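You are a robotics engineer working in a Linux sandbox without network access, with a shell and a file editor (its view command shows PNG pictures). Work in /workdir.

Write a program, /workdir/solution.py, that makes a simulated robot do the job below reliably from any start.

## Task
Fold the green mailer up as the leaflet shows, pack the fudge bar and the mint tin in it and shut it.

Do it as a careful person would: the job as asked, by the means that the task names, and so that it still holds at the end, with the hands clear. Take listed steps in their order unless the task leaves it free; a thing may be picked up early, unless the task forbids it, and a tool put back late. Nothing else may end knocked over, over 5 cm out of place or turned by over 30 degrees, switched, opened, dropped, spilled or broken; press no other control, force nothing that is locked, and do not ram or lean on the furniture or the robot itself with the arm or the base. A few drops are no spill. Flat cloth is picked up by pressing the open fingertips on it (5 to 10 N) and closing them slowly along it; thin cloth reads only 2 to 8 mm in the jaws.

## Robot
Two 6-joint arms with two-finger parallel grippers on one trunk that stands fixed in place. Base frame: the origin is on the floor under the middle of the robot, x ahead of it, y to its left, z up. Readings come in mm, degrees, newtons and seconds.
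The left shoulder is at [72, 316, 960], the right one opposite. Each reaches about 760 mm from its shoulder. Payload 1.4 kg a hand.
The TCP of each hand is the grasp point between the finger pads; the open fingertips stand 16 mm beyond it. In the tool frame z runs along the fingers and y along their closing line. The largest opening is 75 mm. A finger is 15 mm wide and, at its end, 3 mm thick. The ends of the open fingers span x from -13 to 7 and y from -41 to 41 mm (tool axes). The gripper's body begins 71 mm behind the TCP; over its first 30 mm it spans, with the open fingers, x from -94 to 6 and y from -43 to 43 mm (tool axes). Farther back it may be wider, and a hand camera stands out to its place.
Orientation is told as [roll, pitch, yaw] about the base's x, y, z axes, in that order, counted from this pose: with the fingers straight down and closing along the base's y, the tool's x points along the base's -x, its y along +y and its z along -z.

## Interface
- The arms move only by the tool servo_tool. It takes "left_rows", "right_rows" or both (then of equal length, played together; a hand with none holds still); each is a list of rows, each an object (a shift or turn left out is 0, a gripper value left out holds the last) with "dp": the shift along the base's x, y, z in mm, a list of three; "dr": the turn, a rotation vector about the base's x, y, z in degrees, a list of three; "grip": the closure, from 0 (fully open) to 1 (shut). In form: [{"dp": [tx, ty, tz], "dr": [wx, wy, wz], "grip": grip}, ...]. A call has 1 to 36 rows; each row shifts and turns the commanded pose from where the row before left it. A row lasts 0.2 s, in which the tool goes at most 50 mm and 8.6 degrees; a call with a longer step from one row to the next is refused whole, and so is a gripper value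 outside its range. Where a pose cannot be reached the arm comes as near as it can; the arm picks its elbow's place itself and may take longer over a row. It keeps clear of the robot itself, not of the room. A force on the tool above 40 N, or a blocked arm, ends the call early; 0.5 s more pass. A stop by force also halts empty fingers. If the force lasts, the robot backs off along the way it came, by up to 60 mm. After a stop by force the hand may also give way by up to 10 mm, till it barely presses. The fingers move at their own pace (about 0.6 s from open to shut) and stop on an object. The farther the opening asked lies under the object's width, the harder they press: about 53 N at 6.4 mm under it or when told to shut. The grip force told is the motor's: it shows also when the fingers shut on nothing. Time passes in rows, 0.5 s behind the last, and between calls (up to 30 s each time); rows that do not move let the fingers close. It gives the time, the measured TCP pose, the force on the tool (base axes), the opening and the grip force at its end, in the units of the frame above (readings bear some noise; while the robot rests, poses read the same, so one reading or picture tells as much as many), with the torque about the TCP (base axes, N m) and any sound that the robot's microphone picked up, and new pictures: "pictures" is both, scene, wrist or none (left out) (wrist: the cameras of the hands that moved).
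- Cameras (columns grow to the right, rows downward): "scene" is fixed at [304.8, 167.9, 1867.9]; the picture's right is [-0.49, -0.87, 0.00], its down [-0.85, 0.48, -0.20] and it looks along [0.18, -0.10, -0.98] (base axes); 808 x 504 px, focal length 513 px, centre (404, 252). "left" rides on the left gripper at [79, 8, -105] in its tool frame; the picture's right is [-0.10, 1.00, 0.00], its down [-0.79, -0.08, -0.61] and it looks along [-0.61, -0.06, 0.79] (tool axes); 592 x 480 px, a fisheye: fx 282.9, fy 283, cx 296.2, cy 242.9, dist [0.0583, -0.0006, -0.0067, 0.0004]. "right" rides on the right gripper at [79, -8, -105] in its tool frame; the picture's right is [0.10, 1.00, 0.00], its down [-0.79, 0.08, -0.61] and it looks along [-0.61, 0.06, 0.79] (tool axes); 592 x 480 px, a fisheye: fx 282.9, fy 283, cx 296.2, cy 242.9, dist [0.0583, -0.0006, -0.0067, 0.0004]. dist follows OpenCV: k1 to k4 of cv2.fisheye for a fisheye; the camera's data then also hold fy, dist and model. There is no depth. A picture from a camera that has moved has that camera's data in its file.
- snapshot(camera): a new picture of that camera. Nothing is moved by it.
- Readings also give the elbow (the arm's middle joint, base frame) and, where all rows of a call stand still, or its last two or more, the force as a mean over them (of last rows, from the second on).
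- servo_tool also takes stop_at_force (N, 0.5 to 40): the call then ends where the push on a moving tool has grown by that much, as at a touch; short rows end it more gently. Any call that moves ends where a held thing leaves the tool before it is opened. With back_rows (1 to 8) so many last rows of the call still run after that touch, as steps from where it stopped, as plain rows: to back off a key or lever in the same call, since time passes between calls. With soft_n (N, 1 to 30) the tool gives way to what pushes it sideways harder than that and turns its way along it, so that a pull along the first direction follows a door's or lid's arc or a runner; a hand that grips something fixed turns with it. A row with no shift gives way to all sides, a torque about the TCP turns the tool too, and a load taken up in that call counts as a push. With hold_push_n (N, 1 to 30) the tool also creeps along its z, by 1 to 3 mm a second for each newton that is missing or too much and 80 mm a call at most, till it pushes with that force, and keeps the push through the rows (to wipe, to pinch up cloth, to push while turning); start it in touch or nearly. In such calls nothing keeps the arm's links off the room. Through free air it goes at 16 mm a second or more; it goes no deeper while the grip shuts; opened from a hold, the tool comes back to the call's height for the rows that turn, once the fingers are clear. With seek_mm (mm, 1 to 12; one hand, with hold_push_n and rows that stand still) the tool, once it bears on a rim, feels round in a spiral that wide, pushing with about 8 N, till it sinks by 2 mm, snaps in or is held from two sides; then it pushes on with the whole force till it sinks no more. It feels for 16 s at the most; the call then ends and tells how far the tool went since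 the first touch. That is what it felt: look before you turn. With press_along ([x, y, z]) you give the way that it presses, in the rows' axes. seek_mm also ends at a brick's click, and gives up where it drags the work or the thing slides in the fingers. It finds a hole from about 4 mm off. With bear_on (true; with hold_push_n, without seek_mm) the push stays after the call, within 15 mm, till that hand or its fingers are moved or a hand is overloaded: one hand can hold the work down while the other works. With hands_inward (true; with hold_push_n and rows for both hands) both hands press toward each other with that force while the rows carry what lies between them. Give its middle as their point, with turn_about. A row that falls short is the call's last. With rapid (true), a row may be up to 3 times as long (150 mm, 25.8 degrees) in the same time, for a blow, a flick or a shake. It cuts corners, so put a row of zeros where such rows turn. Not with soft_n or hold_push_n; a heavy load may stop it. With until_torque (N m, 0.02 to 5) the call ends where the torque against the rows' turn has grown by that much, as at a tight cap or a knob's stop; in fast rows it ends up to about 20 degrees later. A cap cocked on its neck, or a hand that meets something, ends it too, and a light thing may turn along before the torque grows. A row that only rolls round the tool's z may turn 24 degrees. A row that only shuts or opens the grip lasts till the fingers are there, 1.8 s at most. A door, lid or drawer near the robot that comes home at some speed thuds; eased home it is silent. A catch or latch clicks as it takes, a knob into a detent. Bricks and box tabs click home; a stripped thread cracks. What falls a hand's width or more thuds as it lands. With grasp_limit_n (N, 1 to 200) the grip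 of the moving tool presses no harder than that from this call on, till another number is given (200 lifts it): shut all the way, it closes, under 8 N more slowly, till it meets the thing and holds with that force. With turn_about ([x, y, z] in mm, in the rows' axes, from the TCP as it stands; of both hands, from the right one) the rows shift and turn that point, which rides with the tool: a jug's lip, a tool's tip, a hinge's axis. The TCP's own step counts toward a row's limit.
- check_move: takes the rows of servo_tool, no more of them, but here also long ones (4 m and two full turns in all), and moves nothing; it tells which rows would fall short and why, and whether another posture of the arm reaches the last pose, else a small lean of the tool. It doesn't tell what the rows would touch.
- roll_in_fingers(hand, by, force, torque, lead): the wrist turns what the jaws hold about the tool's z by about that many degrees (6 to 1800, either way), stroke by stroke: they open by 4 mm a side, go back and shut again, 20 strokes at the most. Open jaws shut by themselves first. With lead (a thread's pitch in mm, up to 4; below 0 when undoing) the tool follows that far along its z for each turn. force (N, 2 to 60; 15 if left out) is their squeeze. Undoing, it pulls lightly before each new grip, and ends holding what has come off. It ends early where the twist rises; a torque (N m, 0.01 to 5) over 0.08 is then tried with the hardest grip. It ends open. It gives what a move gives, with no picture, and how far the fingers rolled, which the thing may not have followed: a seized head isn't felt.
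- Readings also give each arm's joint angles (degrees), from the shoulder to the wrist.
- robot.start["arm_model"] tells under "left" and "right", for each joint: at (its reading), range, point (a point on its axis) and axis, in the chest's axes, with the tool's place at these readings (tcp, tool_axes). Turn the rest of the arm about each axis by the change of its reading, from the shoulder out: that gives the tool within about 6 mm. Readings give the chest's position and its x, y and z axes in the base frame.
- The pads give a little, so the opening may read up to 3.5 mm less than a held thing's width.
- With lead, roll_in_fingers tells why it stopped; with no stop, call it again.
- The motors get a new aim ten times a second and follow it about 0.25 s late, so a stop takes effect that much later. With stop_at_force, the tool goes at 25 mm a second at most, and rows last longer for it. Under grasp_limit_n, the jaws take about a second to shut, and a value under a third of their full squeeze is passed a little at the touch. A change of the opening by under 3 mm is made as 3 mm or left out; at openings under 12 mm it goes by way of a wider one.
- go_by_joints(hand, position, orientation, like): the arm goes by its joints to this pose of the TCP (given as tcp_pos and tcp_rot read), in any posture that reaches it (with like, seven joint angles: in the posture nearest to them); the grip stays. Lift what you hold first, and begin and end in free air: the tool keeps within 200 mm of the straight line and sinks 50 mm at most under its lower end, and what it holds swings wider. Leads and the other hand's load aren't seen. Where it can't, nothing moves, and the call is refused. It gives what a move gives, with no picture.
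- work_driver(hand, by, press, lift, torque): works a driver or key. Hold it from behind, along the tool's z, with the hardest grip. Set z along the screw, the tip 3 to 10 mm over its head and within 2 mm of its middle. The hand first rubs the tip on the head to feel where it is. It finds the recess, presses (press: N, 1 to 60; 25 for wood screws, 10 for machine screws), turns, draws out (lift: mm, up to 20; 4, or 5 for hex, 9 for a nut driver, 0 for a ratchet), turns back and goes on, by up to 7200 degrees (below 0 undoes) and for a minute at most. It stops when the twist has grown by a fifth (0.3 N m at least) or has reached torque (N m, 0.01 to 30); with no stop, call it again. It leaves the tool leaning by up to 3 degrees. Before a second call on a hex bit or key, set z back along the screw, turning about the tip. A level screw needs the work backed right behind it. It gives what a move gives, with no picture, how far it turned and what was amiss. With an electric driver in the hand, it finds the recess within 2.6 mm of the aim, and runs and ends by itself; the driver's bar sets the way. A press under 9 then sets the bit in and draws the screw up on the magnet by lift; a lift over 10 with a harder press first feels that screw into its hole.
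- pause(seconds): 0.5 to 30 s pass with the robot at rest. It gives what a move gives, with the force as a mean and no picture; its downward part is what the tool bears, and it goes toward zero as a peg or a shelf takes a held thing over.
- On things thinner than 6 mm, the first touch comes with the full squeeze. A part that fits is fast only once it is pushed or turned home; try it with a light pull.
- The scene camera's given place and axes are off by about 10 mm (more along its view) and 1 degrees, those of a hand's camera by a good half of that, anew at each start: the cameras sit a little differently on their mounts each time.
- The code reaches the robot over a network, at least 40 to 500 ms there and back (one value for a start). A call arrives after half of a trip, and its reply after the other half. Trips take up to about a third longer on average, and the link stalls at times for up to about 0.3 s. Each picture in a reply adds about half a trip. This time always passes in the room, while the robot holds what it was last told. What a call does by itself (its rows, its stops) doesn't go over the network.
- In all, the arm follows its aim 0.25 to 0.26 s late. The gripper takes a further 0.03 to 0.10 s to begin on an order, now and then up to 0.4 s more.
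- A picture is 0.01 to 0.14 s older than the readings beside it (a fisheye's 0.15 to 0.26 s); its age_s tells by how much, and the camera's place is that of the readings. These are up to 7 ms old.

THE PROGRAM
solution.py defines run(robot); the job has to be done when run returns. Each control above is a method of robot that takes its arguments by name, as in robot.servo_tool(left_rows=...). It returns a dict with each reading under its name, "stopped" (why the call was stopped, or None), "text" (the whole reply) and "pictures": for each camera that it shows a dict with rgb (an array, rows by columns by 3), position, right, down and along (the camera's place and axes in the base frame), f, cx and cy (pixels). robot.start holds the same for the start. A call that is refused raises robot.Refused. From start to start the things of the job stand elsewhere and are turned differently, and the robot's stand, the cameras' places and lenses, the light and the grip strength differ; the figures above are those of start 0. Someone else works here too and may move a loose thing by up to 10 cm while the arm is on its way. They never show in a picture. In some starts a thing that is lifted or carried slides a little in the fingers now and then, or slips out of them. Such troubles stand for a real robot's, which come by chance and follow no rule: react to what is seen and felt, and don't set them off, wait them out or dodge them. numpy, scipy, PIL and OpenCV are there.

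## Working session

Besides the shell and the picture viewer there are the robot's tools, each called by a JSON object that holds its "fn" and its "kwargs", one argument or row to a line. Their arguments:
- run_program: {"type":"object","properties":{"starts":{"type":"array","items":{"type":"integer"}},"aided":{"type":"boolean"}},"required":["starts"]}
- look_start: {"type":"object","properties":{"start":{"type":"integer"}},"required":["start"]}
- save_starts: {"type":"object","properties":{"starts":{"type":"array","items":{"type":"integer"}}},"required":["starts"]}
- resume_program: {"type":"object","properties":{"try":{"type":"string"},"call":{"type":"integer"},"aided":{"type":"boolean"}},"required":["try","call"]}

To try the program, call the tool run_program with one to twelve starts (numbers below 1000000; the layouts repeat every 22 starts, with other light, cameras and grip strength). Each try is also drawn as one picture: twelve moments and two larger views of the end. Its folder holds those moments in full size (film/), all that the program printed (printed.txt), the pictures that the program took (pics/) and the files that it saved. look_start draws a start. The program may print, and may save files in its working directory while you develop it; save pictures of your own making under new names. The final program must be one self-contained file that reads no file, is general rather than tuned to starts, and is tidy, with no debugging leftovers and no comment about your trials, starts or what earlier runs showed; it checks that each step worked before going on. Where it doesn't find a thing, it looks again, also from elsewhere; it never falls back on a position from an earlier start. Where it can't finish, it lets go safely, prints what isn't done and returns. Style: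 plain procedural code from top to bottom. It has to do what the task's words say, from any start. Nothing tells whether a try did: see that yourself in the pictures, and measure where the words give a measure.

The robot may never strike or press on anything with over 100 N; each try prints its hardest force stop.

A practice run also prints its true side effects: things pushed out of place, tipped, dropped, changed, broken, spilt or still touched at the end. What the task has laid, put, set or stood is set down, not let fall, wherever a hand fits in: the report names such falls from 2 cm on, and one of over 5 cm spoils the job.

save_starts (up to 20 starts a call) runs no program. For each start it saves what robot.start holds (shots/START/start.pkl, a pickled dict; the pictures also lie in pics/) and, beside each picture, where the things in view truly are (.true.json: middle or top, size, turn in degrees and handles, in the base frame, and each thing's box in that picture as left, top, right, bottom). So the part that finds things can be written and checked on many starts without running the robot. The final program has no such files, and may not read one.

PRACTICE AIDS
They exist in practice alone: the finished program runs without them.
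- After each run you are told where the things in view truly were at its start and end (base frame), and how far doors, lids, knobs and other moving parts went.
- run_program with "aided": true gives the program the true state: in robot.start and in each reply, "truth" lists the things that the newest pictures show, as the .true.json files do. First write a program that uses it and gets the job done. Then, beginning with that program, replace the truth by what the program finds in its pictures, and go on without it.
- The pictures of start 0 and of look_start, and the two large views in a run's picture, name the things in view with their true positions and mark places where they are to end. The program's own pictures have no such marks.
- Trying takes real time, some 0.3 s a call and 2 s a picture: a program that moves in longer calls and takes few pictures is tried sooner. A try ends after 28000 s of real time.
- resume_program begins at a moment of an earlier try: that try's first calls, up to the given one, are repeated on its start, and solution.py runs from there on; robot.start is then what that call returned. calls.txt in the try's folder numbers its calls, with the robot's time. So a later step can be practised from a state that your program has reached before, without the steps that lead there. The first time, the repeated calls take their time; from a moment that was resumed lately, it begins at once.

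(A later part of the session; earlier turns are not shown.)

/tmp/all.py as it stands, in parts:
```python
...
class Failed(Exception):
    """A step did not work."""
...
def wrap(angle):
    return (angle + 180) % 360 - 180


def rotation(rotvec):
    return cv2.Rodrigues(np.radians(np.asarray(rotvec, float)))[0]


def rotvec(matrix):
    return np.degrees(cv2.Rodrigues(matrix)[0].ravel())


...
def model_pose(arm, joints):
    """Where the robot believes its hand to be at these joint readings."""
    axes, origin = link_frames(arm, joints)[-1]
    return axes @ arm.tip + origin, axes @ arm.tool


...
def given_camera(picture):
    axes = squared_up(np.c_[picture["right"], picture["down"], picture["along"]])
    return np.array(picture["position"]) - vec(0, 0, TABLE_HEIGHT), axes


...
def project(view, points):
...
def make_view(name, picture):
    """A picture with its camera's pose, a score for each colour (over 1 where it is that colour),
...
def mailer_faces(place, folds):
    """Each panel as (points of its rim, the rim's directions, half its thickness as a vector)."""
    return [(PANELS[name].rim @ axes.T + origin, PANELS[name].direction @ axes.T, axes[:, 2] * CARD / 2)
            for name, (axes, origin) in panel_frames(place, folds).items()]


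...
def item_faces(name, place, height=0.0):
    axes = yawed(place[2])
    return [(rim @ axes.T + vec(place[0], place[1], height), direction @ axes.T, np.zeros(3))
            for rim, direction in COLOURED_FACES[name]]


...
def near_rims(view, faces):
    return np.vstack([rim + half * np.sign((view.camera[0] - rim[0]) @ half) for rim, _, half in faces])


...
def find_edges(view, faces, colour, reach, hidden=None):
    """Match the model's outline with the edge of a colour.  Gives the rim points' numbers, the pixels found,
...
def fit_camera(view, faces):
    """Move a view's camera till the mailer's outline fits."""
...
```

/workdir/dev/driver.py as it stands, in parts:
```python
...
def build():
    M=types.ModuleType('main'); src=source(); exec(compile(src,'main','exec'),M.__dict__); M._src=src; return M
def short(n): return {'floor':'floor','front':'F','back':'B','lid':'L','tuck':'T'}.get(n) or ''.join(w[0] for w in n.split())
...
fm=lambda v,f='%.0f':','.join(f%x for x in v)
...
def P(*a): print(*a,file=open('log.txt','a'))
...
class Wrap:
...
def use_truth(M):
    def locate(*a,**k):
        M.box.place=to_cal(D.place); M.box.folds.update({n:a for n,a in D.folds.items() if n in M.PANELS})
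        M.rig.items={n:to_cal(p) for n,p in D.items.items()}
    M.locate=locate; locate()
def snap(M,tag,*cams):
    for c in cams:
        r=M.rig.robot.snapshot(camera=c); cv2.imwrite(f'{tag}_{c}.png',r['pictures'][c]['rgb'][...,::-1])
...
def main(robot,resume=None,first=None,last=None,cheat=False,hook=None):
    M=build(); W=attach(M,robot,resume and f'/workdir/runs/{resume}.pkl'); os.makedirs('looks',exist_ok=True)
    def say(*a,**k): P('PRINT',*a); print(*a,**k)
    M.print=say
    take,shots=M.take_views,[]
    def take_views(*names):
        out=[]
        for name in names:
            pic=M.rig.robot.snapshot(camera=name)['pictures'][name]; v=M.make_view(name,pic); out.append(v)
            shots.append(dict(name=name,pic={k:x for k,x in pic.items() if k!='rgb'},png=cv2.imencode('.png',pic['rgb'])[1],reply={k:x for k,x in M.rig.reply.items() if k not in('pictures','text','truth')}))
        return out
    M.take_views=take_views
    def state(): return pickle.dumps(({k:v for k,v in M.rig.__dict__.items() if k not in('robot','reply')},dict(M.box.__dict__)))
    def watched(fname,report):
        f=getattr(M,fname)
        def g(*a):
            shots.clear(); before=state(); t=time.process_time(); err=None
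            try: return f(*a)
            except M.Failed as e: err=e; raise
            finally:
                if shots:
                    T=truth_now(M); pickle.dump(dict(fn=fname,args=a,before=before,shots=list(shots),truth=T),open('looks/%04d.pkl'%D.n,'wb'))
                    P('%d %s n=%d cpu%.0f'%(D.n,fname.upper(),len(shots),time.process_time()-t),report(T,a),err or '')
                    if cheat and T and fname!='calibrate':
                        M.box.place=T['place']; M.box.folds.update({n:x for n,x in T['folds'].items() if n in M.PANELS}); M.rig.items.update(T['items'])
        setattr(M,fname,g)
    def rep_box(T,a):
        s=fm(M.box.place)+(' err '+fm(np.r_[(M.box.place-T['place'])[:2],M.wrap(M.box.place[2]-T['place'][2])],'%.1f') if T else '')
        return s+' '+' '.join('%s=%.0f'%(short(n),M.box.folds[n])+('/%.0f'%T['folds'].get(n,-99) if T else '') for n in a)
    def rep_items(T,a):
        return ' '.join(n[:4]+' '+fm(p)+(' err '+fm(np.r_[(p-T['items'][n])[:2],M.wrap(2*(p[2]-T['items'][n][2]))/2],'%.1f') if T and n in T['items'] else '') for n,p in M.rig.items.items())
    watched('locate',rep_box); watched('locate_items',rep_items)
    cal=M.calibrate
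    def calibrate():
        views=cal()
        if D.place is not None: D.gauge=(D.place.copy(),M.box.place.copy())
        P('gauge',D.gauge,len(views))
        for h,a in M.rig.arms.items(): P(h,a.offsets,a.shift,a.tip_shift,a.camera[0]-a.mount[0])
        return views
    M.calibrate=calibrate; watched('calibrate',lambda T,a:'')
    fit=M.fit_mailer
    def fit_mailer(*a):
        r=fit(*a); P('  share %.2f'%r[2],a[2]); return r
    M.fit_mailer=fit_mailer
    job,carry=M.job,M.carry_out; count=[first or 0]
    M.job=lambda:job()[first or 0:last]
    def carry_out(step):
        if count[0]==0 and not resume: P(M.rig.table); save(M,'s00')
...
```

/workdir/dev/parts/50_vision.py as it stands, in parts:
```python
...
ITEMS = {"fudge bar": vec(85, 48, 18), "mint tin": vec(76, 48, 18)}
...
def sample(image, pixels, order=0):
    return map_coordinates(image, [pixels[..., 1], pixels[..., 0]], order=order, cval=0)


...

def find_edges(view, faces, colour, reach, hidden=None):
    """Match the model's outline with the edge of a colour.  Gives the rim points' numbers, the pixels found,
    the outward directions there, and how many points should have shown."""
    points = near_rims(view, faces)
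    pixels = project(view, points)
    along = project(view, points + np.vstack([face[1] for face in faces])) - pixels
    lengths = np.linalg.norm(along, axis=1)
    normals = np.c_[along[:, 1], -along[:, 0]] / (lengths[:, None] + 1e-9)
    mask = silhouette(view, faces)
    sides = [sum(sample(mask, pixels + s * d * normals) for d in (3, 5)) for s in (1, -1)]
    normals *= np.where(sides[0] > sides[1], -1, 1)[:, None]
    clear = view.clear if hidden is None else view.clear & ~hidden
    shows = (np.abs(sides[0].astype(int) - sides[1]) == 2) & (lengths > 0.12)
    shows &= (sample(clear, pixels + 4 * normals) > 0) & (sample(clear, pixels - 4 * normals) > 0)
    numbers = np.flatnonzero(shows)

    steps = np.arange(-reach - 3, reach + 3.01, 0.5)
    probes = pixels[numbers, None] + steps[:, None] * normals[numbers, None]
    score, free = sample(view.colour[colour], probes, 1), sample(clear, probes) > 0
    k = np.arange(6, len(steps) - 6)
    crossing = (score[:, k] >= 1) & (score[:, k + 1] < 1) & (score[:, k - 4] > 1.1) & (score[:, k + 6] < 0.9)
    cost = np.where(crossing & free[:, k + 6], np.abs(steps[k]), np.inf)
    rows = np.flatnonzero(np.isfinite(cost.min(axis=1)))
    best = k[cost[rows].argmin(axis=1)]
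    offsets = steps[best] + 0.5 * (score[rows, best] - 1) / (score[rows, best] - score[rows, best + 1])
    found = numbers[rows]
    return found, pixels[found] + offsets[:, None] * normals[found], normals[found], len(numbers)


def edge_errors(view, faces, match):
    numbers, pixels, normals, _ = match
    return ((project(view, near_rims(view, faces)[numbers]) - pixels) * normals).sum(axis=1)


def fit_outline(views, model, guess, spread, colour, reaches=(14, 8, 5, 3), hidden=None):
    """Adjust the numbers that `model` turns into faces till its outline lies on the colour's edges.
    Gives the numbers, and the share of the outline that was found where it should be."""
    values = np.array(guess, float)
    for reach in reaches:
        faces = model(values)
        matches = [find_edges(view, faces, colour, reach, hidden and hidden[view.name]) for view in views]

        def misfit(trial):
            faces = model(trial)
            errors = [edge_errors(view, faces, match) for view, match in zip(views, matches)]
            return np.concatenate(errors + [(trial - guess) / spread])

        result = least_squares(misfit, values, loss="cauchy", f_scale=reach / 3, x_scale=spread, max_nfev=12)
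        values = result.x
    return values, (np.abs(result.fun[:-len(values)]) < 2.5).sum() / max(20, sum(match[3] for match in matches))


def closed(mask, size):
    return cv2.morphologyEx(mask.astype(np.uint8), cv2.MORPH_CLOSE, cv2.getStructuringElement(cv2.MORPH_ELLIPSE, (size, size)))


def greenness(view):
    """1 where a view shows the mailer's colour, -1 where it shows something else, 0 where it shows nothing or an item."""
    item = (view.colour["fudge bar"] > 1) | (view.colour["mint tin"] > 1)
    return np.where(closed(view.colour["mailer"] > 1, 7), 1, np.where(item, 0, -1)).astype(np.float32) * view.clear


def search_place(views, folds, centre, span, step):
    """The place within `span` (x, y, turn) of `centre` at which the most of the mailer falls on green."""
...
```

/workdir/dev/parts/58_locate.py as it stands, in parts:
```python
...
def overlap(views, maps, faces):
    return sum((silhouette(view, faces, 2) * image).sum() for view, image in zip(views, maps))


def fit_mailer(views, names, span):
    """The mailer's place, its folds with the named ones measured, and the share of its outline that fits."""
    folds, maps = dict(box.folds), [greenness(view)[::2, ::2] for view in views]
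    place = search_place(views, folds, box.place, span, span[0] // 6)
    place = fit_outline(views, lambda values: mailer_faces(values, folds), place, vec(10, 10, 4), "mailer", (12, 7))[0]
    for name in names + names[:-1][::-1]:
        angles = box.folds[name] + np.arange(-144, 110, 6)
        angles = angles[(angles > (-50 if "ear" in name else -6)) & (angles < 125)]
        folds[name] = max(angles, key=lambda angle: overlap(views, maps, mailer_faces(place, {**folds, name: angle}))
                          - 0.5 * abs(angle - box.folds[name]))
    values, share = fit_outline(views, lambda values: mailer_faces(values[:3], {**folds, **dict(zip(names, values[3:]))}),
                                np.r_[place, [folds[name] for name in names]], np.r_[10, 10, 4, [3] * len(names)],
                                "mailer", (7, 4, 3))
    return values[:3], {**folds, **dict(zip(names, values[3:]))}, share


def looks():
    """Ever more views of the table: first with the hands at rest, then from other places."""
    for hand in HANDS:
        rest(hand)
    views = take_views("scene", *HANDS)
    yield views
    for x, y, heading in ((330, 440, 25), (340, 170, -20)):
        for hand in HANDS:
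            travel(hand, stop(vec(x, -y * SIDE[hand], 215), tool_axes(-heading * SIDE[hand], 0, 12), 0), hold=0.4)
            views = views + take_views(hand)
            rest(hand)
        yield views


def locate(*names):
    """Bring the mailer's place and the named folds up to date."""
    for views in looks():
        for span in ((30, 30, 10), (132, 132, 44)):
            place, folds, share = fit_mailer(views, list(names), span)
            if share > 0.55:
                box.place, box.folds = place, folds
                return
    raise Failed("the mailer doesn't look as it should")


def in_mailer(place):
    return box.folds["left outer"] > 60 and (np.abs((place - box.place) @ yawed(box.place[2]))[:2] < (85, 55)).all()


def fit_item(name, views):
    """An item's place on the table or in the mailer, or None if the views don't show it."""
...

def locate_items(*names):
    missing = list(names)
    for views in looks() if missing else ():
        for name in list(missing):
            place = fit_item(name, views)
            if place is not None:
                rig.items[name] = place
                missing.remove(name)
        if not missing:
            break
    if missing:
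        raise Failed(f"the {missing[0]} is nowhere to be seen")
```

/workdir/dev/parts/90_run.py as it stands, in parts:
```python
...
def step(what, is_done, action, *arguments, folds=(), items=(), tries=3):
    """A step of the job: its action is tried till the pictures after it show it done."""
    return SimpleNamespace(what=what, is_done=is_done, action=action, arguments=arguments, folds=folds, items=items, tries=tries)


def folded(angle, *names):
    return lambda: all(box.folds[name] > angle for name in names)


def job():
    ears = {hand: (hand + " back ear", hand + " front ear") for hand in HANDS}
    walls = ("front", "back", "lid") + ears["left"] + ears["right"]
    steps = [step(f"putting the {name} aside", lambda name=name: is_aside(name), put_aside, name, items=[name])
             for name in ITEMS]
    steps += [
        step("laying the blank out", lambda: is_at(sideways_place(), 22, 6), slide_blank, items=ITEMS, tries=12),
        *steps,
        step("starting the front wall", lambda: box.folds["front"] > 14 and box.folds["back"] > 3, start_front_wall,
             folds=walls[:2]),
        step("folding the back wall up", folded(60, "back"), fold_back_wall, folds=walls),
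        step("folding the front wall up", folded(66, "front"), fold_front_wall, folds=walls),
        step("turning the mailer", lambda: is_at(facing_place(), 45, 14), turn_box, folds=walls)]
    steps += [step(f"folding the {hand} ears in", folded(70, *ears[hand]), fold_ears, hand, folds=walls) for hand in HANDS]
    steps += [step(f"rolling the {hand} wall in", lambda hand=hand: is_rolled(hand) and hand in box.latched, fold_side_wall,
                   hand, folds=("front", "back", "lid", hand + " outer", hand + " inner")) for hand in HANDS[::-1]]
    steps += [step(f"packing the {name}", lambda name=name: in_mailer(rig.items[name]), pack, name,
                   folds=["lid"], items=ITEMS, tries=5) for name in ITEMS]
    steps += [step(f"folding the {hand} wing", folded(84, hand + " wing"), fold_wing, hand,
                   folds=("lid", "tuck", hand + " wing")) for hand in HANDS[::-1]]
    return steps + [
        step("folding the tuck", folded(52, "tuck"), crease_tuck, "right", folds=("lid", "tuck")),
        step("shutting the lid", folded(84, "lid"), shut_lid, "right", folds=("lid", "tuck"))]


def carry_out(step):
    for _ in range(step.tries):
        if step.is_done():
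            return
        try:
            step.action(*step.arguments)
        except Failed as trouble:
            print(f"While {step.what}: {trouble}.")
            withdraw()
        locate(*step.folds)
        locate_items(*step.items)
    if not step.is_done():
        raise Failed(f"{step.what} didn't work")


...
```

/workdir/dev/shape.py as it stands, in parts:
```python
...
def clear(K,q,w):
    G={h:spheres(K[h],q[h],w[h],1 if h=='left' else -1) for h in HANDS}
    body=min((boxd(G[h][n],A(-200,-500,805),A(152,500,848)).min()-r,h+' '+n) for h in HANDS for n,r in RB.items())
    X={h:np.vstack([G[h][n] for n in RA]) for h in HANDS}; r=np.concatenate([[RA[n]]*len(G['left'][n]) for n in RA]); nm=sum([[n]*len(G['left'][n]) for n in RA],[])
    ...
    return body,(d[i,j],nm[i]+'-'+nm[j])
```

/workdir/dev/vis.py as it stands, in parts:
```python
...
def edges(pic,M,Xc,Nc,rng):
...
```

```bash
cd /workdir; for d in $(ls -d runs/* | tail -3); do echo "#### $d"; grep -E "^--|^==|LOCATE|PRINT|END|Error|share|namespace" $d/log.txt | cut -c1-220; done
```

```text
#### runs/054_start10
  share 0.78 (30, 30, 10)
45 LOCATE n=3 cpu1 363,48,-87 err -0.4,0.4,-0.1  
48 LOCATE_ITEMS n=3 cpu1 fudg 403,413,72 err 2.2,3.1,-1.2 mint 382,-254,-38 err -3.0,-4.0,0.6 
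namespace(near=np.float64(230.0), far=np.int64(705), right=np.int64(-475), left=np.int64(645))
== s00 call 48 t=72
-- 0 putting the fudge bar aside
-- 1 putting the mint tin aside
  share 0.79 (30, 30, 10)
61 LOCATE n=3 cpu1 363,48,-87 err -0.3,0.3,-0.1  
64 LOCATE_ITEMS n=3 cpu0 fudg 403,413,72 err 2.2,3.1,-1.2 mint 348,-437,-0 err -2.5,-0.5,0.3 
== s02 call 64 t=95
-- 2 laying the blank out
  share 0.66 (30, 30, 10)
74 LOCATE n=3 cpu1 352,-11,-51 err -1.3,0.6,0.3  
77 LOCATE_ITEMS n=3 cpu1 fudg 403,414,72 err 2.5,3.9,-1.2 mint 347,-439,-0 err -3.9,-2.9,0.2 
  share 0.65 (30, 30, 10)
87 LOCATE n=3 cpu1 356,-43,-16 err -0.5,-0.3,0.3  
90 LOCATE_ITEMS n=3 cpu1 fudg 403,414,72 err 2.2,3.6,-1.4 mint 347,-439,-0 err -3.6,-2.7,0.2 
  share 0.66 (30, 30, 10)
100 LOCATE n=3 cpu1 375,-42,-6 err -1.4,-1.2,0.2  
103 LOCATE_ITEMS n=3 cpu1 fudg 402,414,72 err 1.6,3.2,-1.1 mint 347,-439,-0 err -3.5,-2.4,0.3 
  share 0.69 (30, 30, 10)
113 LOCATE n=3 cpu1 388,-39,-3 err -1.1,-1.1,0.3  
116 LOCATE_ITEMS n=3 cpu1 fudg 403,415,73 err 2.9,4.2,-1.0 mint 348,-439,-0 err -2.8,-2.9,0.1 
== s03 call 116 t=173
-- 3 putting the fudge bar aside
-- 4 putting the mint tin aside
-- 5 starting the front wall
  share 0.79 (30, 30, 10)
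135 LOCATE n=3 cpu1 389,-38,-3 err 0.3,-0.8,0.2 F=35/22 B=-2/6 
  share 0.88 (30, 30, 10)
154 LOCATE n=3 cpu1 389,-37,-3 err 0.9,-0.7,0.1 F=29/23 B=-2/4 
  share 0.88 (30, 30, 10)
173 LOCATE n=3 cpu1 388,-38,-3 err 0.5,-1.0,-0.0 F=28/24 B=-2/4 
PRINT Stopped: starting the front wall didn't work. Not done: starting the front wall, folding the back wall up, folding the front wall up, turning the mailer, folding the left ears in, folding the right ears in, rolling
END call 173 t=296 rfe=-0 F=24 ro=0 rt=-0 ri=0 rbe=0 lfe=0 li=-0 B=4 lo=0 lt=-0 rw=0 lbe=0 lw=0 L=0 T=-0
#### runs/054_start4
  share 0.62 (30, 30, 10)
45 LOCATE n=3 cpu1 427,124,95 err -1.6,0.5,-0.2  
48 LOCATE_ITEMS n=3 cpu0 fudg 489,369,63 err -6.0,-3.7,-10.2 mint 439,-354,28 err -2.5,1.0,-4.1 
namespace(near=np.float64(236.5), far=np.int64(730), right=np.int64(-520), left=np.int64(595))
== s00 call 48 t=88
-- 0 putting the fudge bar aside
  share 0.64 (30, 30, 10)
61 LOCATE n=3 cpu0 426,124,96 err -0.9,-0.2,-0.2  
64 LOCATE_ITEMS n=3 cpu0 fudg 353,437,2 err 3.1,-1.3,0.8 mint 439,-354,28 err -2.5,1.0,-4.1 
== s01 call 64 t=118
-- 1 putting the mint tin aside
  share 0.61 (30, 30, 10)
77 LOCATE n=3 cpu0 426,125,96 err -1.0,0.5,-0.2  
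80 LOCATE_ITEMS n=3 cpu0 fudg 353,437,2 err 3.1,-1.3,0.8 mint 345,-438,2 err -13.4,-2.0,-0.1 
== s02 call 80 t=146
-- 2 laying the blank out
  share 0.58 (30, 30, 10)
90 LOCATE n=3 cpu1 412,70,70 err -0.7,1.2,-0.9  
93 LOCATE_ITEMS n=3 cpu0 fudg 353,441,2 err 2.4,1.7,0.9 mint 344,-439,2 err -14.5,-3.0,-0.1 
  share 0.65 (30, 30, 10)
103 LOCATE n=3 cpu1 405,15,40 err -1.9,-0.2,-0.8  
106 LOCATE_ITEMS n=3 cpu1 fudg 351,441,2 err 1.2,1.8,0.9 mint 344,-439,2 err -14.9,-2.8,0.1 
  share 0.57 (30, 30, 10)
116 LOCATE n=3 cpu1 389,-12,16 err -1.6,0.1,0.0  
119 LOCATE_ITEMS n=3 cpu0 fudg 352,440,2 err 1.5,1.7,1.0 mint 345,-439,2 err -14.1,-2.8,-0.1 
  share 0.56 (30, 30, 10)
129 LOCATE n=3 cpu1 388,-17,8 err -1.2,0.1,-0.7  
132 LOCATE_ITEMS n=3 cpu0 fudg 352,440,2 err 1.4,1.7,0.8 mint 344,-439,2 err -14.7,-2.8,-0.1 
  share 0.51 (30, 30, 10)
  share 0.51 (132, 132, 44)
  share 0.46 (30, 30, 10)
  share 0.46 (132, 132, 44)
  share 0.45 (30, 30, 10)
  share 0.45 (132, 132, 44)
154 LOCATE n=7 cpu4 400,-35,0 err -0.9,-1.0,-1.4  the mailer doesn't look as it should
PRINT Stopped: the mailer doesn't look as it should. Not done: laying the blank out, putting the fudge bar aside, putting the mint tin aside, starting the front wall, folding the back wall up, folding the front wall up, 
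END call 154 t=294 ri=0 rt=0 rbe=0 rw=0 ro=0 rfe=0 L=-0 B=-0 T=0 F=-0 li=0 lw=0 lbe=0 lo=-0 lt=-0 lfe=0
#### runs/054_start8
  share 0.71 (30, 30, 10)
45 LOCATE n=3 cpu1 488,-113,-1 err -3.5,0.6,-0.1  
48 LOCATE_ITEMS n=3 cpu1 fudg 452,249,-78 err -2.7,2.6,-1.4 mint 322,-386,-94 err -5.2,1.5,-0.4 
namespace(near=np.float64(240.0), far=np.int64(745), right=np.int64(-590), left=np.int64(545))
== s00 call 48 t=67
-- 0 putting the fudge bar aside
  share 0.83 (30, 30, 10)
61 LOCATE n=3 cpu0 488,-113,-1 err -3.2,0.5,-0.1  
64 LOCATE_ITEMS n=3 cpu0 fudg 352,439,-0 err -1.3,3.1,-0.4 mint 322,-386,-94 err -5.2,1.5,-0.4 
== s01 call 64 t=91
-- 1 putting the mint tin aside
  share 0.90 (30, 30, 10)
77 LOCATE n=3 cpu0 487,-113,-1 err -3.7,0.8,-0.1  
80 LOCATE_ITEMS n=3 cpu0 fudg 352,439,-0 err -1.3,3.1,-0.4 mint 348,-438,-0 err -5.8,4.1,-0.5 
== s02 call 80 t=115
-- 2 laying the blank out
  share 0.72 (30, 30, 10)
90 LOCATE n=3 cpu1 416,-43,3 err -2.7,0.3,-0.1  
93 LOCATE_ITEMS n=3 cpu1 fudg 351,440,-0 err -2.6,3.7,-0.6 mint 347,-441,-1 err -6.5,1.2,-0.7 
== s03 call 93 t=135
-- 3 putting the fudge bar aside
-- 4 putting the mint tin aside
-- 5 starting the front wall
  share 0.88 (30, 30, 10)
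112 LOCATE n=3 cpu1 416,-41,3 err -2.5,0.0,-0.6 F=32/21 B=-2/6 
  share 0.91 (30, 30, 10)
131 LOCATE n=3 cpu1 415,-41,2 err -3.7,-0.2,-0.7 F=30/23 B=-2/4 
  share 0.92 (30, 30, 10)
150 LOCATE n=3 cpu1 416,-41,2 err -2.7,0.8,-0.7 F=29/23 B=-2/4 
PRINT Stopped: starting the front wall didn't work. Not done: starting the front wall, folding the back wall up, folding the front wall up, turning the mailer, folding the left ears in, folding the right ears in, rolling
END call 150 t=257 lfe=0 lt=-0 li=-0 lo=0 F=23 lbe=0 B=4 rfe=0 lw=0 ro=0 L=0 rt=-0 T=-0 rbe=0 rw=0 ri=-0
```

```bash
cd /workdir; cat > dev/look.py <<'EOF'
"""load a saved look (looks/NNNN.pkl) and redo / draw it offline"""
import sys; sys.path.insert(0,'/workdir/dev')
import pickle,numpy as np,cv2,glob,types
from driver import build,fm,short
def load(path,M=None):
    M=M or build(); L=pickle.load(open(path,'rb')); rig,box=pickle.loads(L['before']); M.rig.__dict__.update(rig); M.box.__dict__.update(box); views=[]
    for s in L['shots']:
        M.rig.reply=s['reply']; rgb=cv2.imdecode(s['png'],1); v=M.make_view(s['name'],{**s['pic'],'rgb':rgb}); v.rgb=rgb; views.append(v)
    return M,L,views
def draw(M,v,faces=(),colour=None,match=None,crop=None,scale=1.0,mask=False):
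    im=v.rgb[...,::-1].copy()
    if mask: im=np.dstack([np.clip(v.colour[colour]*100,0,255).astype(np.uint8)]*3)
    im[v.clear==0]=im[v.clear==0]//2+np.array([60,0,60],np.uint8)
    if crop is None: crop=(0,0,im.shape[1],im.shape[0])
    x0,y0,x1,y1=crop; im=cv2.resize(im[y0:y1,x0:x1],None,fx=scale,fy=scale,interpolation=cv2.INTER_CUBIC)
    f=lambda p:tuple((((p-(x0,y0))+0.5)*scale).round().astype(int).tolist())
    for fs,c in faces:
        for p in M.project(v,M.near_rims(v,fs)): cv2.circle(im,f(p),0 if scale<2 else 1,c,-1)
    if match is not None:
        for p in match[1]: cv2.circle(im,f(p),1,(255,255,0),-1)
    return im
def around(M,v,pts,pad=20):
    p=M.project(v,pts); h,w=v.clear.shape
    return int(np.clip(p[:,0].min()-pad,0,w-40)),int(np.clip(p[:,1].min()-pad,0,h-40)),int(np.clip(p[:,0].max()+pad,40,w)),int(np.clip(p[:,1].max()+pad,40,h))
def tile(ims,path,cols=3):
    h=max(i.shape[0] for i in ims); w=max(i.shape[1] for i in ims); ims=[cv2.copyMakeBorder(i,0,h-i.shape[0],0,w-i.shape[1]+2,0) for i in ims]
    while len(ims)%cols: ims.append(np.zeros_like(ims[0]))
    cv2.imwrite(path,np.vstack([np.hstack(ims[i:i+cols]) for i in range(0,len(ims),cols)]))
if __name__=='__main__':
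    M,L,views=load(sys.argv[1]); T=L['truth']; what=sys.argv[2] if len(sys.argv)>2 else 'mailer'; ims=[]; views=views[:3]
    for mask in (False,True)[:1+('m' in sys.argv[3:])]:
      for v in views:
        if what=='mailer':
            folds={**M.box.folds,**{k:a for k,a in T['folds'].items() if k in M.PANELS}}; faces=M.mailer_faces(T['place'],folds); col='mailer'
        else:
            col=[n for n in M.ITEMS if n.startswith(what)][0]; faces=M.item_faces(col,T['items'][col])
        c=around(M,v,M.near_rims(v,faces),25); sc=min(440/(c[2]-c[0]),360/(c[3]-c[1]))
        ims.append(draw(M,v,[(faces,(0,0,255))],col,M.find_edges(v,faces,col,4),c,sc,mask))
    tile(ims,'/tmp/look.png')
EOF
ls runs/054_start4/looks; python3 dev/look.py runs/054_start4/looks/0154.pkl mailer m
```

```text
0040.pkl
0045.pkl
0048.pkl
0061.pkl
0064.pkl
0077.pkl
0080.pkl
0090.pkl
0093.pkl
0103.pkl
0106.pkl
0116.pkl
0119.pkl
0129.pkl
0132.pkl
0154.pkl
```

View /tmp/look.png

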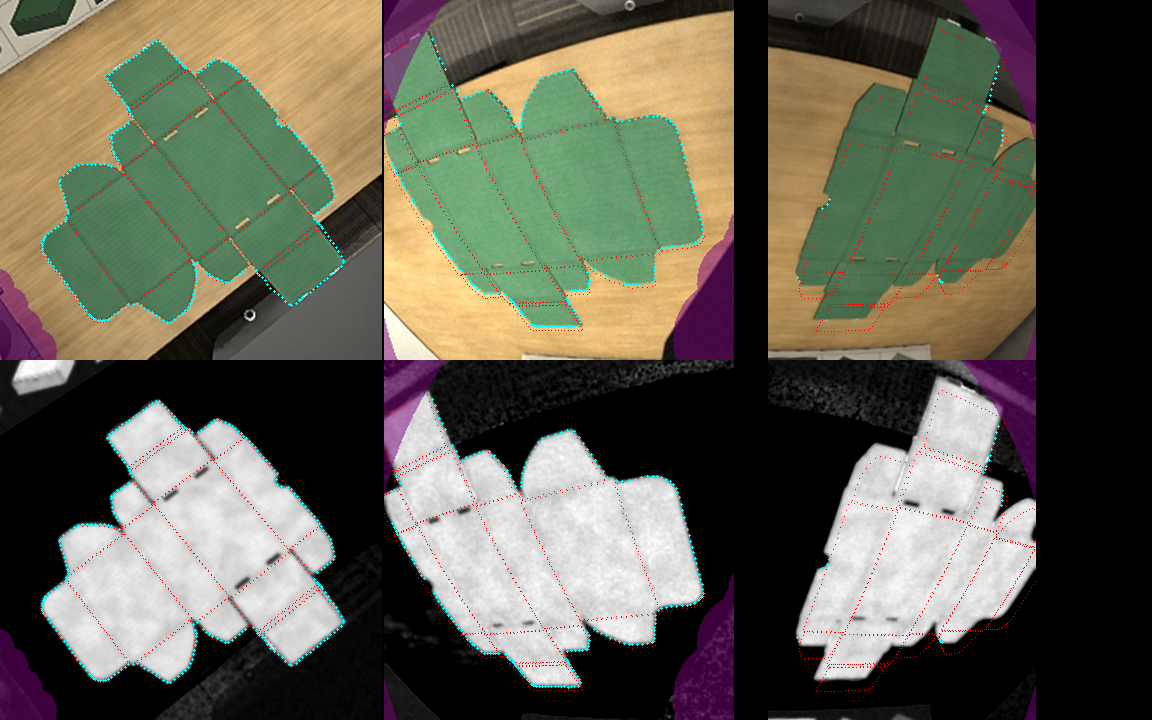

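```bash
cd /workdir; cat > /tmp/c1.py <<'EOF'
import sys; sys.path.insert(0,'/workdir/dev')
from look import *
np.set_printoptions(precision=1,suppress=True,linewidth=200)
for f in sorted(glob.glob(sys.argv[1]+'/looks/*.pkl'))[1:]:
    L=pickle.load(open(f,'rb'))
    if L['fn']!='locate': continue
    M,L,views=load(f); T=L['truth']; faces=M.mailer_faces(T['place'],{**M.box.folds,**{k:a for k,a in T['folds'].items() if k in M.PANELS}})
    out=[]
    for v in views:
        if v.name=='scene': continue
        a=M.rig.arms[v.name]; p,R=M.model_pose(a,v.joints[v.name]); g=M.given_camera(v.lens)
        drift=M.rotvec(g[1]@(R@a.mount[1]).T)
        c=v.camera; ok=M.fit_camera(v,faces)
        out.append('%s drift %s | %s dp %s dr %s'%(v.name[0],fm(drift,'%.1f'),ok is not None,fm(v.camera[0]-c[0]),fm(M.rotvec(v.camera[1]@c[1].T),'%.1f')))
    print(f[-8:],'  '.join(out[:2]))
    for o in out[2:]: print('        ',o)
EOF
python3 /tmp/c1.py runs/054_start4; grep -A2 gauge runs/054_start*/log.txt | cut -c1-200; grep -A2 gauge runs/020_start4/log.txt
```

```text
0045.pkl l drift 0.0,-0.0,-0.0 | True dp -3,1,2 dr -0.2,-0.6,0.3  r drift -0.0,0.0,-0.1 | True dp 3,3,4 dr 0.4,-1.2,-0.3
0061.pkl l drift 0.2,0.3,0.4 | True dp -3,-0,3 dr 0.2,-0.3,0.5  r drift -0.0,0.0,-0.1 | True dp 4,3,3 dr 0.4,-1.2,-0.2
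0077.pkl l drift 0.0,-0.1,-0.1 | True dp -3,1,2 dr -0.2,-0.5,0.1  r drift -0.1,0.1,0.1 | True dp 3,3,4 dr 0.2,-1.1,-0.2
0090.pkl l drift -0.1,0.1,0.0 | True dp -4,-1,2 dr -0.5,-0.2,0.6  r drift -0.0,0.0,0.0 | True dp 7,-1,5 dr 0.3,-1.2,0.5
0103.pkl l drift -0.0,-0.0,-0.0 | True dp -4,0,4 dr -0.3,-0.2,0.5  r drift -0.0,-0.0,-0.0 | True dp 8,0,1 dr 0.6,-1.4,0.5
0116.pkl l drift -0.0,0.0,-0.0 | True dp 1,2,5 dr -0.2,-0.1,-0.3  r drift -0.0,0.1,-0.0 | True dp -1,5,-2 dr 0.6,-1.7,-0.5
0129.pkl l drift 0.0,-0.0,-0.0 | True dp -5,-0,4 dr -0.2,-0.2,0.6  r drift -0.0,-0.0,-0.1 | True dp 4,2,0 dr 0.5,-1.7,0.3
0154.pkl l drift -0.0,-0.0,0.0 | True dp -3,2,6 dr -0.1,-0.3,0.2  r drift -0.0,0.1,-0.0 | True dp 2,4,1 dr 0.5,-1.6,-0.1
         l drift 0.0,-0.0,-0.0 | True dp -2,5,8 dr -0.6,0.1,-0.2
         r drift 0.0,0.0,-0.0 | True dp 1,3,23 dr -1.1,-1.1,0.7
         l drift -0.1,-0.1,-0.0 | True dp -5,-1,4 dr 0.2,-0.2,0.4
         r drift -0.0,-0.0,-0.0 | True dp -2,0,1 dr 0.8,-1.1,0.0
runs/054_start10/log.txt:gauge (array([370.,  43., -87.]), array([362.9,  48. , -86.5])) 16
runs/054_start10/log.txt-left [ 0.  -0.2  0.2  2.5  0.6 -4.7] [ 2.7  1.3 -2.5] [ 0.7 -0.9 -0.5] [-0.4 -6.9  1.5]
runs/054_start10/log.txt-right [ 0.  -0.   0.3  0.8 -1.1  2. ] [-0.3 -1.  -1.4] [ 0.9  0.6 -1.3] [-10.    0.8   4.2]
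--
runs/054_start4/log.txt:gauge (array([424., 114.,  94.]), array([429. , 123.6,  95.4])) 16
runs/054_start4/log.txt-left [-1.7 -0.6  1.5 -2.3 -0.5 -2. ] [ 0.1 -0.3  1.1] [-0.1 -0.7 -2.2] [-6.2 -4.2  3.8]
runs/054_start4/log.txt-right [-0.6  0.7  0.2 -3.  -2.6 -3.6] [-3.6  1.3  2.7] [-1.2  2.4  0.4] [1.1 4.8 2.7]
--
runs/054_start8/log.txt:gauge (array([ 483., -111.,   -1.]), array([ 491.1, -113.8,   -0.8])) 16
runs/054_start8/log.txt-left [-0.3  0.5 -0.5 -2.3 -0.3 -1.3] [-6.4 -1.8  2. ] [-0.2 -0.1  0.1] [-3.3  3.4  5.6]
runs/054_start8/log.txt-right [-0.8 -0.6  1.  -1.6 -0.9 -0.5] [ 4.2 -0.5 -0.6] [ 0.9  0.8 -2.4] [ 5.1  5.2 -2. ]
gauge (array([424., 114.,  94.]), array([429.4, 122.1,  95.3])) 15 namespace(near=np.float64(245.0), far=np.int64(730), right=np.int64(-525), left=np.int64(605))
left [-1.4 -0.5  1.5 -2.4 -0.6 -1.9] [0.9 0.7 2.5] [-0.4 -1.3 -0.6] [-5.9 -4.2  3.6]
right [-0.6  0.9  0.1 -3.1 -2.7 -3.4] [-2.4  0.5  3.5] [-0.3  1.3 -0.2] [2. 4. 3.]
```

```bash
cd /workdir; python3 - <<'EOF'
p='dev/parts/50_vision.py'; s=open(p).read()
a=s.index('def fit_outline'); b=s.index('def closed')
s=s[:a]+'''def fit_outline(views, model, guess, spread, colour, reaches, swaying=()):
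    """Adjust the numbers that `model` turns into faces, and the aim of the swaying views' cameras, till the outline
    lies on the colour's edges.  Gives the numbers, and the share of the outline that was found where it should be."""
    count, cameras = len(guess), [view.camera for view in swaying]
    values = guess = np.r_[guess, np.zeros(3 * len(swaying))]
    spread = np.r_[spread, np.full(3 * len(swaying), 0.3)]
    for reach in reaches:
        faces = model(values[:count])
        matches = [find_edges(view, faces, colour, reach) for view in views]

        def misfit(trial):
            for view, (position, axes), sway in zip(swaying, cameras, trial[count:].reshape(-1, 3)):
                view.camera = position, rotation(sway) @ axes
            faces = model(trial[:count])
            return np.concatenate([edge_errors(view, faces, match) for view, match in zip(views, matches)]
                                  + [(trial - guess) / spread])

        values = least_squares(misfit, values, loss="cauchy", f_scale=reach / 3, x_scale=spread, max_nfev=12).x
        errors = misfit(values)[:-len(values)]
    return values[:count], (np.abs(errors) < 2.5).sum() / max(20, sum(match[3] for match in matches))


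'''+s[b:]
s=s.replace("def find_edges(view, faces, colour, reach, hidden=None):","def find_edges(view, faces, colour, reach):")
s=s.replace("    clear = view.clear if hidden is None else view.clear & ~hidden\n","")
s=s.replace("(sample(clear, pixels + 4 * normals) > 0) & (sample(clear, pixels - 4 * normals) > 0)","(sample(view.clear, pixels + 4 * normals) > 0) & (sample(view.clear, pixels - 4 * normals) > 0)")
s=s.replace("sample(clear, probes) > 0","sample(view.clear, probes) > 0")
open(p,'w').write(s)

p='dev/parts/58_locate.py'; s=open(p).read()
a=s.index('def fit_mailer'); b=s.index('def looks')
s=s[:a]+'''def fit_mailer(views, names, span):
    """The mailer's place, its folds with the named ones measured, and the share of its outline that fits.
    The hands' views are lined up with the mailer on the way."""
    folds, maps = dict(box.folds), [greenness(view)[::2, ::2] for view in views]
    swaying = [view for view in views if view.name in HANDS]
    place = search_place(views, folds, box.place, span, span[0] // 6)
    place = fit_outline(views, lambda values: mailer_faces(values, folds), place, vec(10, 10, 4), "mailer", (15, 9, 6), swaying)[0]
    for name in names + names[:-1][::-1]:
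        angles = box.folds[name] + np.arange(-144, 110, 6)
        angles = angles[(angles > (-50 if "ear" in name else -6)) & (angles < 125)]
        folds[name] = max(angles, key=lambda angle: overlap(views, maps, mailer_faces(place, {**folds, name: angle}))
                          - 0.5 * abs(angle - box.folds[name]))
    values, share = fit_outline(views, lambda values: mailer_faces(values[:3], {**folds, **dict(zip(names, values[3:]))}),
                                np.r_[place, [folds[name] for name in names]], np.r_[10, 10, 4, [3] * len(names)],
                                "mailer", (7, 4, 3), swaying)
    return values[:3], {**folds, **dict(zip(names, values[3:]))}, share


'''+s[b:]
a=s.index('def locate(*names)'); b=s.index('def in_mailer')
s=s[:a]+s[b:]
a=s.index('def locate_items')
s=s[:a]+'''def locate(names=(), items=()):
    """Bring the mailer's place, the named folds and the named items up to date."""
    for views in looks():
        missing = ["mailer"]
        for span in ((30, 30, 10), (132, 132, 44)):
            lined_up = [SimpleNamespace(**vars(view)) for view in views]
            place, folds, share = fit_mailer(lined_up, list(names), span)
            if share > 0.6:
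                box.place, box.folds = place, folds
                places = {name: fit_item(name, lined_up) for name in items}
                rig.items.update({name: place for name, place in places.items() if place is not None})
                missing = [name for name, place in places.items() if place is None]
                break
        if not missing:
            return
    raise Failed(f"the {missing[0]} doesn't show as it should")


'''
open(p,'w').write(s)

p='dev/parts/90_run.py'; s=open(p).read()
s=s.replace("    locate()\n    locate_items(*ITEMS)\n","    locate(items=ITEMS)\n")
s=s.replace("        locate(*step.folds)\n        locate_items(*step.items)\n","        locate(step.folds, step.items)\n")
s=s.replace("""lambda: box.folds["front"] > 14 and box.folds["back"] > 3, start_front_wall,
             folds=walls[:2]),""","""folded(16, "front"), start_front_wall, folds=walls[:2]),""")
open(p,'w').write(s)

p='dev/driver.py'; s=open(p).read()
s=s.replace("        def g(*a):","        def g(*a,**k):").replace("try: return f(*a)","try: return f(*a,**k)").replace("dict(fn=fname,args=a,","dict(fn=fname,args=a,kw=k,")
s=s.replace("report(T,a),err or ''","report(T,*a,**k),err or ''")
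s=s.replace("def rep_box(T,a):","def rep_box(T,a=(),items=()):").replace("if T else '') for n in a)\n","if T else '') for n in a)+' '+rep_items(T,items)+' share '+fm(shares,'%.2f')\n")
s=s.replace("for n,p in M.rig.items.items())\n    watched","for n,p in M.rig.items.items() if n in a)\n    watched").replace("; watched('locate_items',rep_items)","")
s=s.replace("watched('calibrate',lambda T,a:'')","watched('calibrate',lambda T:'')")
s=s.replace("r=fit(*a); P('  share %.2f'%r[2],a[2]); return r","r=fit(*a); shares.append(r[2]); return r").replace("take,shots=M.take_views,[]","take,shots,shares=M.take_views,[],[]").replace("shots.clear();","shots.clear(); shares.clear();")
open(p,'w').write(s)
EOF
cat > dev/relook.py <<'EOF'
"""redo saved looks with the current code"""
import sys; sys.path.insert(0,'/workdir/dev')
from look import *
import time
def redo(f):
    M,L,views=load(f); T=L['truth']
    if L['fn']!='locate': return None
    a,k=L['args'],L.get('kw')
    if k is None: a,k=(a,),{'items':list(M.ITEMS)}
    names=a[0] if a else k.get('names',()); items=a[1] if len(a)>1 else k.get('items',())
    M.looks=lambda:(views[:n] for n in range(3,len(views)+1,2)); sh=[]; fit=M.fit_mailer; t=time.time()
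    def fm_(*x): r=fit(*x); sh.append(r[2]); return r
    M.fit_mailer=fm_; err=''
    try: M.locate(*a,**k)
    except M.Failed as e: err=str(e)
    s=f.replace('runs/','').replace('/looks','')[:-4]+' %.0fs '%(time.time()-t)+fm(sh,'%.2f')
    if T: s+=' err '+fm(np.r_[(M.box.place-T['place'])[:2],M.wrap(M.box.place[2]-T['place'][2])],'%.0f')
    s+=' '+' '.join('%s=%.0f'%(short(n),M.box.folds[n])+('/%.0f'%T['folds'].get(n,-99) if T else '') for n in names)
    for n in items:
        if T and n in M.rig.items and n in T['items']: p=M.rig.items[n]; s+=' '+n[0]+':'+fm(np.r_[(p-T['items'][n])[:2],M.wrap(2*(p[2]-T['items'][n][2]))/2])
    return s+' '+err
if __name__=='__main__':
    from multiprocessing import Pool
    with Pool(2) as p:
        for r in p.map(redo,sys.argv[1:]):
            if r: print(r)
EOF
OMP_NUM_THREADS=1 python3 dev/relook.py runs/054_start4/looks/*.pkl runs/054_start10/looks/01[35]*.pkl
```

```text
054_start4/0045 1s 0.90 err 0,-1,-0  f:3,-4,-3 m:-5,-2,-1 
054_start4/0061 1s 0.88 err 0,-2,-0  f:5,-2,1 m:-5,-2,-1 
054_start4/0077 1s 0.89 err 0,-2,-0  f:5,-2,1 m:-6,-0,-1 
054_start4/0090 1s 0.91 err 0,-1,-1  f:4,-2,1 m:-6,-1,-1 
054_start4/0103 1s 0.97 err -1,-3,-1  f:3,-2,1 m:-7,-1,-1 
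054_start4/0116 1s 0.94 err -1,-2,0  f:3,-2,1 m:-5,-1,-1 
054_start4/0129 1s 0.94 err -0,-2,-1  f:3,-1,1 m:-5,-1,-1 
054_start4/0154 1s 0.95 err -0,-2,-0  f:3,-2,1 m:-5,-1,-1 
054_start10/0135 1s 0.81 err -0,-1,0 F=37/22 B=-1/6 f:3,2,-1 m:-1,-0,0 
054_start10/0154 1s 0.91 err 0,-1,0 F=31/23 B=-1/4 f:1,2,-1 m:-2,-2,0 
```

{"fn": "run_program", "kwargs": {
  "starts": [4,10],
  "aided": true
}}

```text
start 4: the program ran to its end; ended at 778 s after 334 calls; force stops 0; side effects: none; picture: runs/055_start4/film.png
truly, at the start (base frame, mm): green mailer middle [424.0, 114.0, 741.0], turned 94.0 degrees; fudge bar middle [496.0, 361.0, 749.0], turned 72.0 degrees; green mailer inside top [420.0, 114.0, 743.0], turned 94.0 degrees; mint tin middle [425.0, -365.0, 749.0], turned 31.0 degrees; chocolate mousse middle [300.0, -650.0, 769.0], turned -90.0 degrees; green mailer right inner wall middle [409.0, 308.0, 741.0], turned to 0.0 degrees (shut 90.0, open 0.0); green mailer right wall top middle [412.0, 274.0, 741.0], turned to 0.0 degrees (shut 90.0, open 0.0); green mailer right back ear middle [329.0, 223.0, 741.0], turned to 0.0 degrees (shut 90.0, open 0.0); green mailer right lid wing middle [241.0, 207.0, 741.0], turned to 0.0 degrees (shut 90.0, open 0.0); pistachio mousse middle [300.0, -725.0, 769.0], turned -90.0 degrees; green mailer right outer wall middle [414.0, 239.0, 741.0], turned to 0.0 degrees (shut 90.0, open 0.0); green mailer right front ear middle [502.0, 235.0, 741.0], turned to -0.0 degrees (shut 90.0, open 0.0); raspberry mousse middle [300.0, -800.0, 769.0], turned -90.0 degrees; red napkin middle [491.0, -750.0, 762.0], its own corners [[414.0, -772.0, 745.0], [484.0, -844.0, 741.0], [566.0, -836.0, 772.0],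 [409.0, -635.0, 744.0]], 18% lying open; green mailer lid middle [250.0, 102.0, 741.0], turned to -0.0 degrees (shut 90.0, open 0.0)
truly, at the end (base frame, mm): green mailer middle [385.0, -5.0, 741.0], turned -91.0 degrees; fudge bar middle [386.0, 29.0, 752.0], turned -2.0 degrees; green mailer inside top [389.0, -5.0, 743.0], turned -91.0 degrees; mint tin middle [340.0, -443.0, 749.0], turned -1.0 degrees; green mailer left lid wing middle [444.0, 99.0, 860.0], turned to 0.1 degrees (shut 90.0, open 0.0); green mailer right lid wing middle [440.0, -111.0, 860.0], turned to 1.3 degrees (shut 90.0, open 0.0); green mailer left wall top middle [387.0, 85.0, 805.0], turned to 79.5 degrees (shut 90.0, open 0.0); green mailer right wall top middle [383.0, -95.0, 805.0], turned to 80.8 degrees (shut 90.0, open 0.0); green mailer left outer wall middle [387.0, 88.0, 773.0], turned to 89.7 degrees (shut 90.0, open 0.0); green mailer right outer wall middle [383.0, -99.0, 773.0], turned to 89.6 degrees (shut 90.0, open 0.0); green mailer left inner wall middle [387.0, 81.0, 775.0], turned to 99.8 degrees (shut 90.0, open 0.0); green mailer right inner wall middle [383.0, -91.0, 775.0], turned to 98.5 degrees (shut 90.0, open 0.0); chocolate mousse middle [300.0, -650.0, 769.0], turned -90.0 degrees; green mailer tuck flap middle [442.0, -6.0, 942.0], turned to 1.1 degrees (shut 90.0, open 0.0); green mailer front wall middle [329.0, -4.0, 773.0], turned to 90.8 degrees (shut 90.0, open 0.0); green mailer lid middle [442.0, -6.0, 859.0], turned to 0.4 degrees (shut 90.0, open 0.0)
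truly, parts that move: green mailer right inner wall turns from 90 (shut) to 0 (open) degrees: 0 at the start, 0 to 110.1 on the way, 98.5 at the end; green mailer right wall top turns from 90 (shut) to 0 (open) degrees: 0 at the start, 0 to 95.5 on the way, 80.8 at the end; green mailer right back ear turns from 90 (shut) to 0 (open) degrees: 0 at the start, -30.8 to 159.8 on the way, 89.5 at the end; green mailer right lid wing turns from 90 (shut) to 0 (open) degrees: 0 at the start, 0 to 5.4 on the way, 1.3 at the end; green mailer right outer wall turns from 90 (shut) to 0 (open) degrees: 0 at the start, 0 to 90 on the way, 89.6 at the end; green mailer right front ear turns from 90 (shut) to 0 (open) degrees: -0 at the start, -8.5 to 156.2 on the way, 89.5 at the end; green mailer lid turns from 90 (shut) to 0 (open) degrees: -0 at the start, -0 to 10.6 on the way, 0.4 at the end; green mailer back wall turns from 90 (shut) to 0 (open) degrees: -0 at the start, -0 to 149 on the way, 89.4 at the end
Stopped: the fudge bar doesn't show as it should. Not done: packing the fudge bar, packing the mint tin, folding the right wing, folding the left wing, folding the tuck, shutting the lid

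start 10: the program ran to its end; ended at 783 s after 411 calls; force stops 0; side effects: none; picture: runs/055_start10/film.png
truly, at the start (base frame, mm): green mailer middle [370.0, 43.0, 741.0], turned -87.0 degrees; fudge bar middle [411.0, 405.0, 749.0], turned 73.0 degrees; green mailer inside top [374.0, 44.0, 743.0], turned -87.0 degrees; mint tin middle [389.0, -255.0, 749.0], turned -39.0 degrees; green mailer right front ear middle [290.0, -76.0, 741.0], turned to -0.0 degrees (shut 90.0, open 0.0); green mailer front wall middle [283.0, 39.0, 741.0], turned to 0.0 degrees (shut 90.0, open 0.0); green mailer right outer wall middle [377.0, -81.0, 741.0], turned to -0.0 degrees (shut 90.0, open 0.0); green mailer right wall top middle [379.0, -116.0, 741.0], turned to 0.0 degrees (shut 90.0, open 0.0); green mailer right inner wall middle [381.0, -150.0, 741.0], turned to 0.0 degrees (shut 90.0, open 0.0); green mailer right back ear middle [463.0, -67.0, 741.0], turned to 0.0 degrees (shut 90.0, open 0.0); green mailer left front ear middle [278.0, 154.0, 741.0], turned to -0.0 degrees (shut 90.0, open 0.0); green mailer left inner wall middle [360.0, 237.0, 741.0], turned to 0.0 degrees (shut 90.0, open 0.0); green mailer back wall middle [459.0, 48.0, 741.0], turned to -0.0 degrees (shut 90.0, open 0.0); green mailer left outer wall middle [364.0, 168.0, 741.0], turned to -0.0 degrees (shut 90.0, open 0.0); green mailer left wall top middle [362.0, 203.0, 741.0], turned to 0.0 degrees (shut 90.0, open 0.0); green mailer right lid wing middle [551.0, -53.0, 741.0], turned to 0.0 degrees (shut 90.0, open 0.0)
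truly, at the end (base frame, mm): green mailer middle [401.0, -5.0, 741.0], turned -92.0 degrees; fudge bar middle [410.0, 27.0, 752.0], turned -2.0 degrees; green mailer inside top [405.0, -6.0, 743.0], turned -92.0 degrees; mint tin middle [353.0, -440.0, 749.0], turned -1.0 degrees; green mailer right lid wing middle [455.0, -112.0, 860.0], turned to 1.3 degrees (shut 90.0, open 0.0); green mailer left lid wing middle [461.0, 98.0, 860.0], turned to 0.1 degrees (shut 90.0, open 0.0); green mailer right wall top middle [398.0, -96.0, 805.0], turned to 87.3 degrees (shut 90.0, open 0.0); green mailer left wall top middle [403.0, 85.0, 805.0], turned to 79.4 degrees (shut 90.0, open 0.0); green mailer right outer wall middle [398.0, -99.0, 773.0], turned to 89.6 degrees (shut 90.0, open 0.0); green mailer left outer wall middle [403.0, 88.0, 773.0], turned to 89.6 degrees (shut 90.0, open 0.0); green mailer right inner wall middle [398.0, -92.0, 774.0], turned to 92.0 degrees (shut 90.0, open 0.0); green mailer left inner wall middle [403.0, 81.0, 775.0], turned to 99.8 degrees (shut 90.0, open 0.0); chocolate mousse middle [300.0, -600.0, 769.0], turned -90.0 degrees; green mailer left back ear middle [435.0, 84.0, 772.0], turned to 89.5 degrees (shut 90.0, open 0.0); green mailer tuck flap middle [458.0, -7.0, 942.0], turned to 1.1 degrees (shut 90.0, open 0.0); green mailer front wall middle [344.0, -4.0, 773.0], turned to 89.9 degrees (shut 90.0, open 0.0)
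truly, parts that move: green mailer right front ear turns from 90 (shut) to 0 (open) degrees: -0 at the start, -9.3 to 166.8 on the way, 89.5 at the end; green mailer front wall turns from 90 (shut) to 0 (open) degrees: 0 at the start, 0 to 139.4 on the way, 89.9 at the end; green mailer right outer wall turns from 90 (shut) to 0 (open) degrees: -0 at the start, -0 to 90 on the way, 89.6 at the end; green mailer right wall top turns from 90 (shut) to 0 (open) degrees: 0 at the start, 0 to 88.5 on the way, 87.3 at the end; green mailer right inner wall turns from 90 (shut) to 0 (open) degrees: 0 at the start, 0 to 110.9 on the way, 92 at the end; green mailer right back ear turns from 90 (shut) to 0 (open) degrees: 0 at the start, -34.7 to 151.6 on the way, 89.5 at the end; green mailer left front ear turns from 90 (shut) to 0 (open) degrees: -0 at the start, -9.3 to 160.1 on the way, 89.5 at the end; green mailer left inner wall turns from 90 (shut) to 0 (open) degrees: 0 at the start, 0 to 107.8 on the way, 99.8 at the end
While packing the mint tin: the mint tin is no longer where it was.
While packing the mint tin: the mint tin is no longer where it was.
While packing the mint tin: the mint tin is no longer where it was.
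While packing the mint tin: the mint tin is no longer where it was.
While packing the mint tin: the mint tin is no longer where it was.
Stopped: packing the mint tin didn't work. Not done: packing the mint tin, folding the right wing, folding the left wing, folding the tuck, shutting the lid
```

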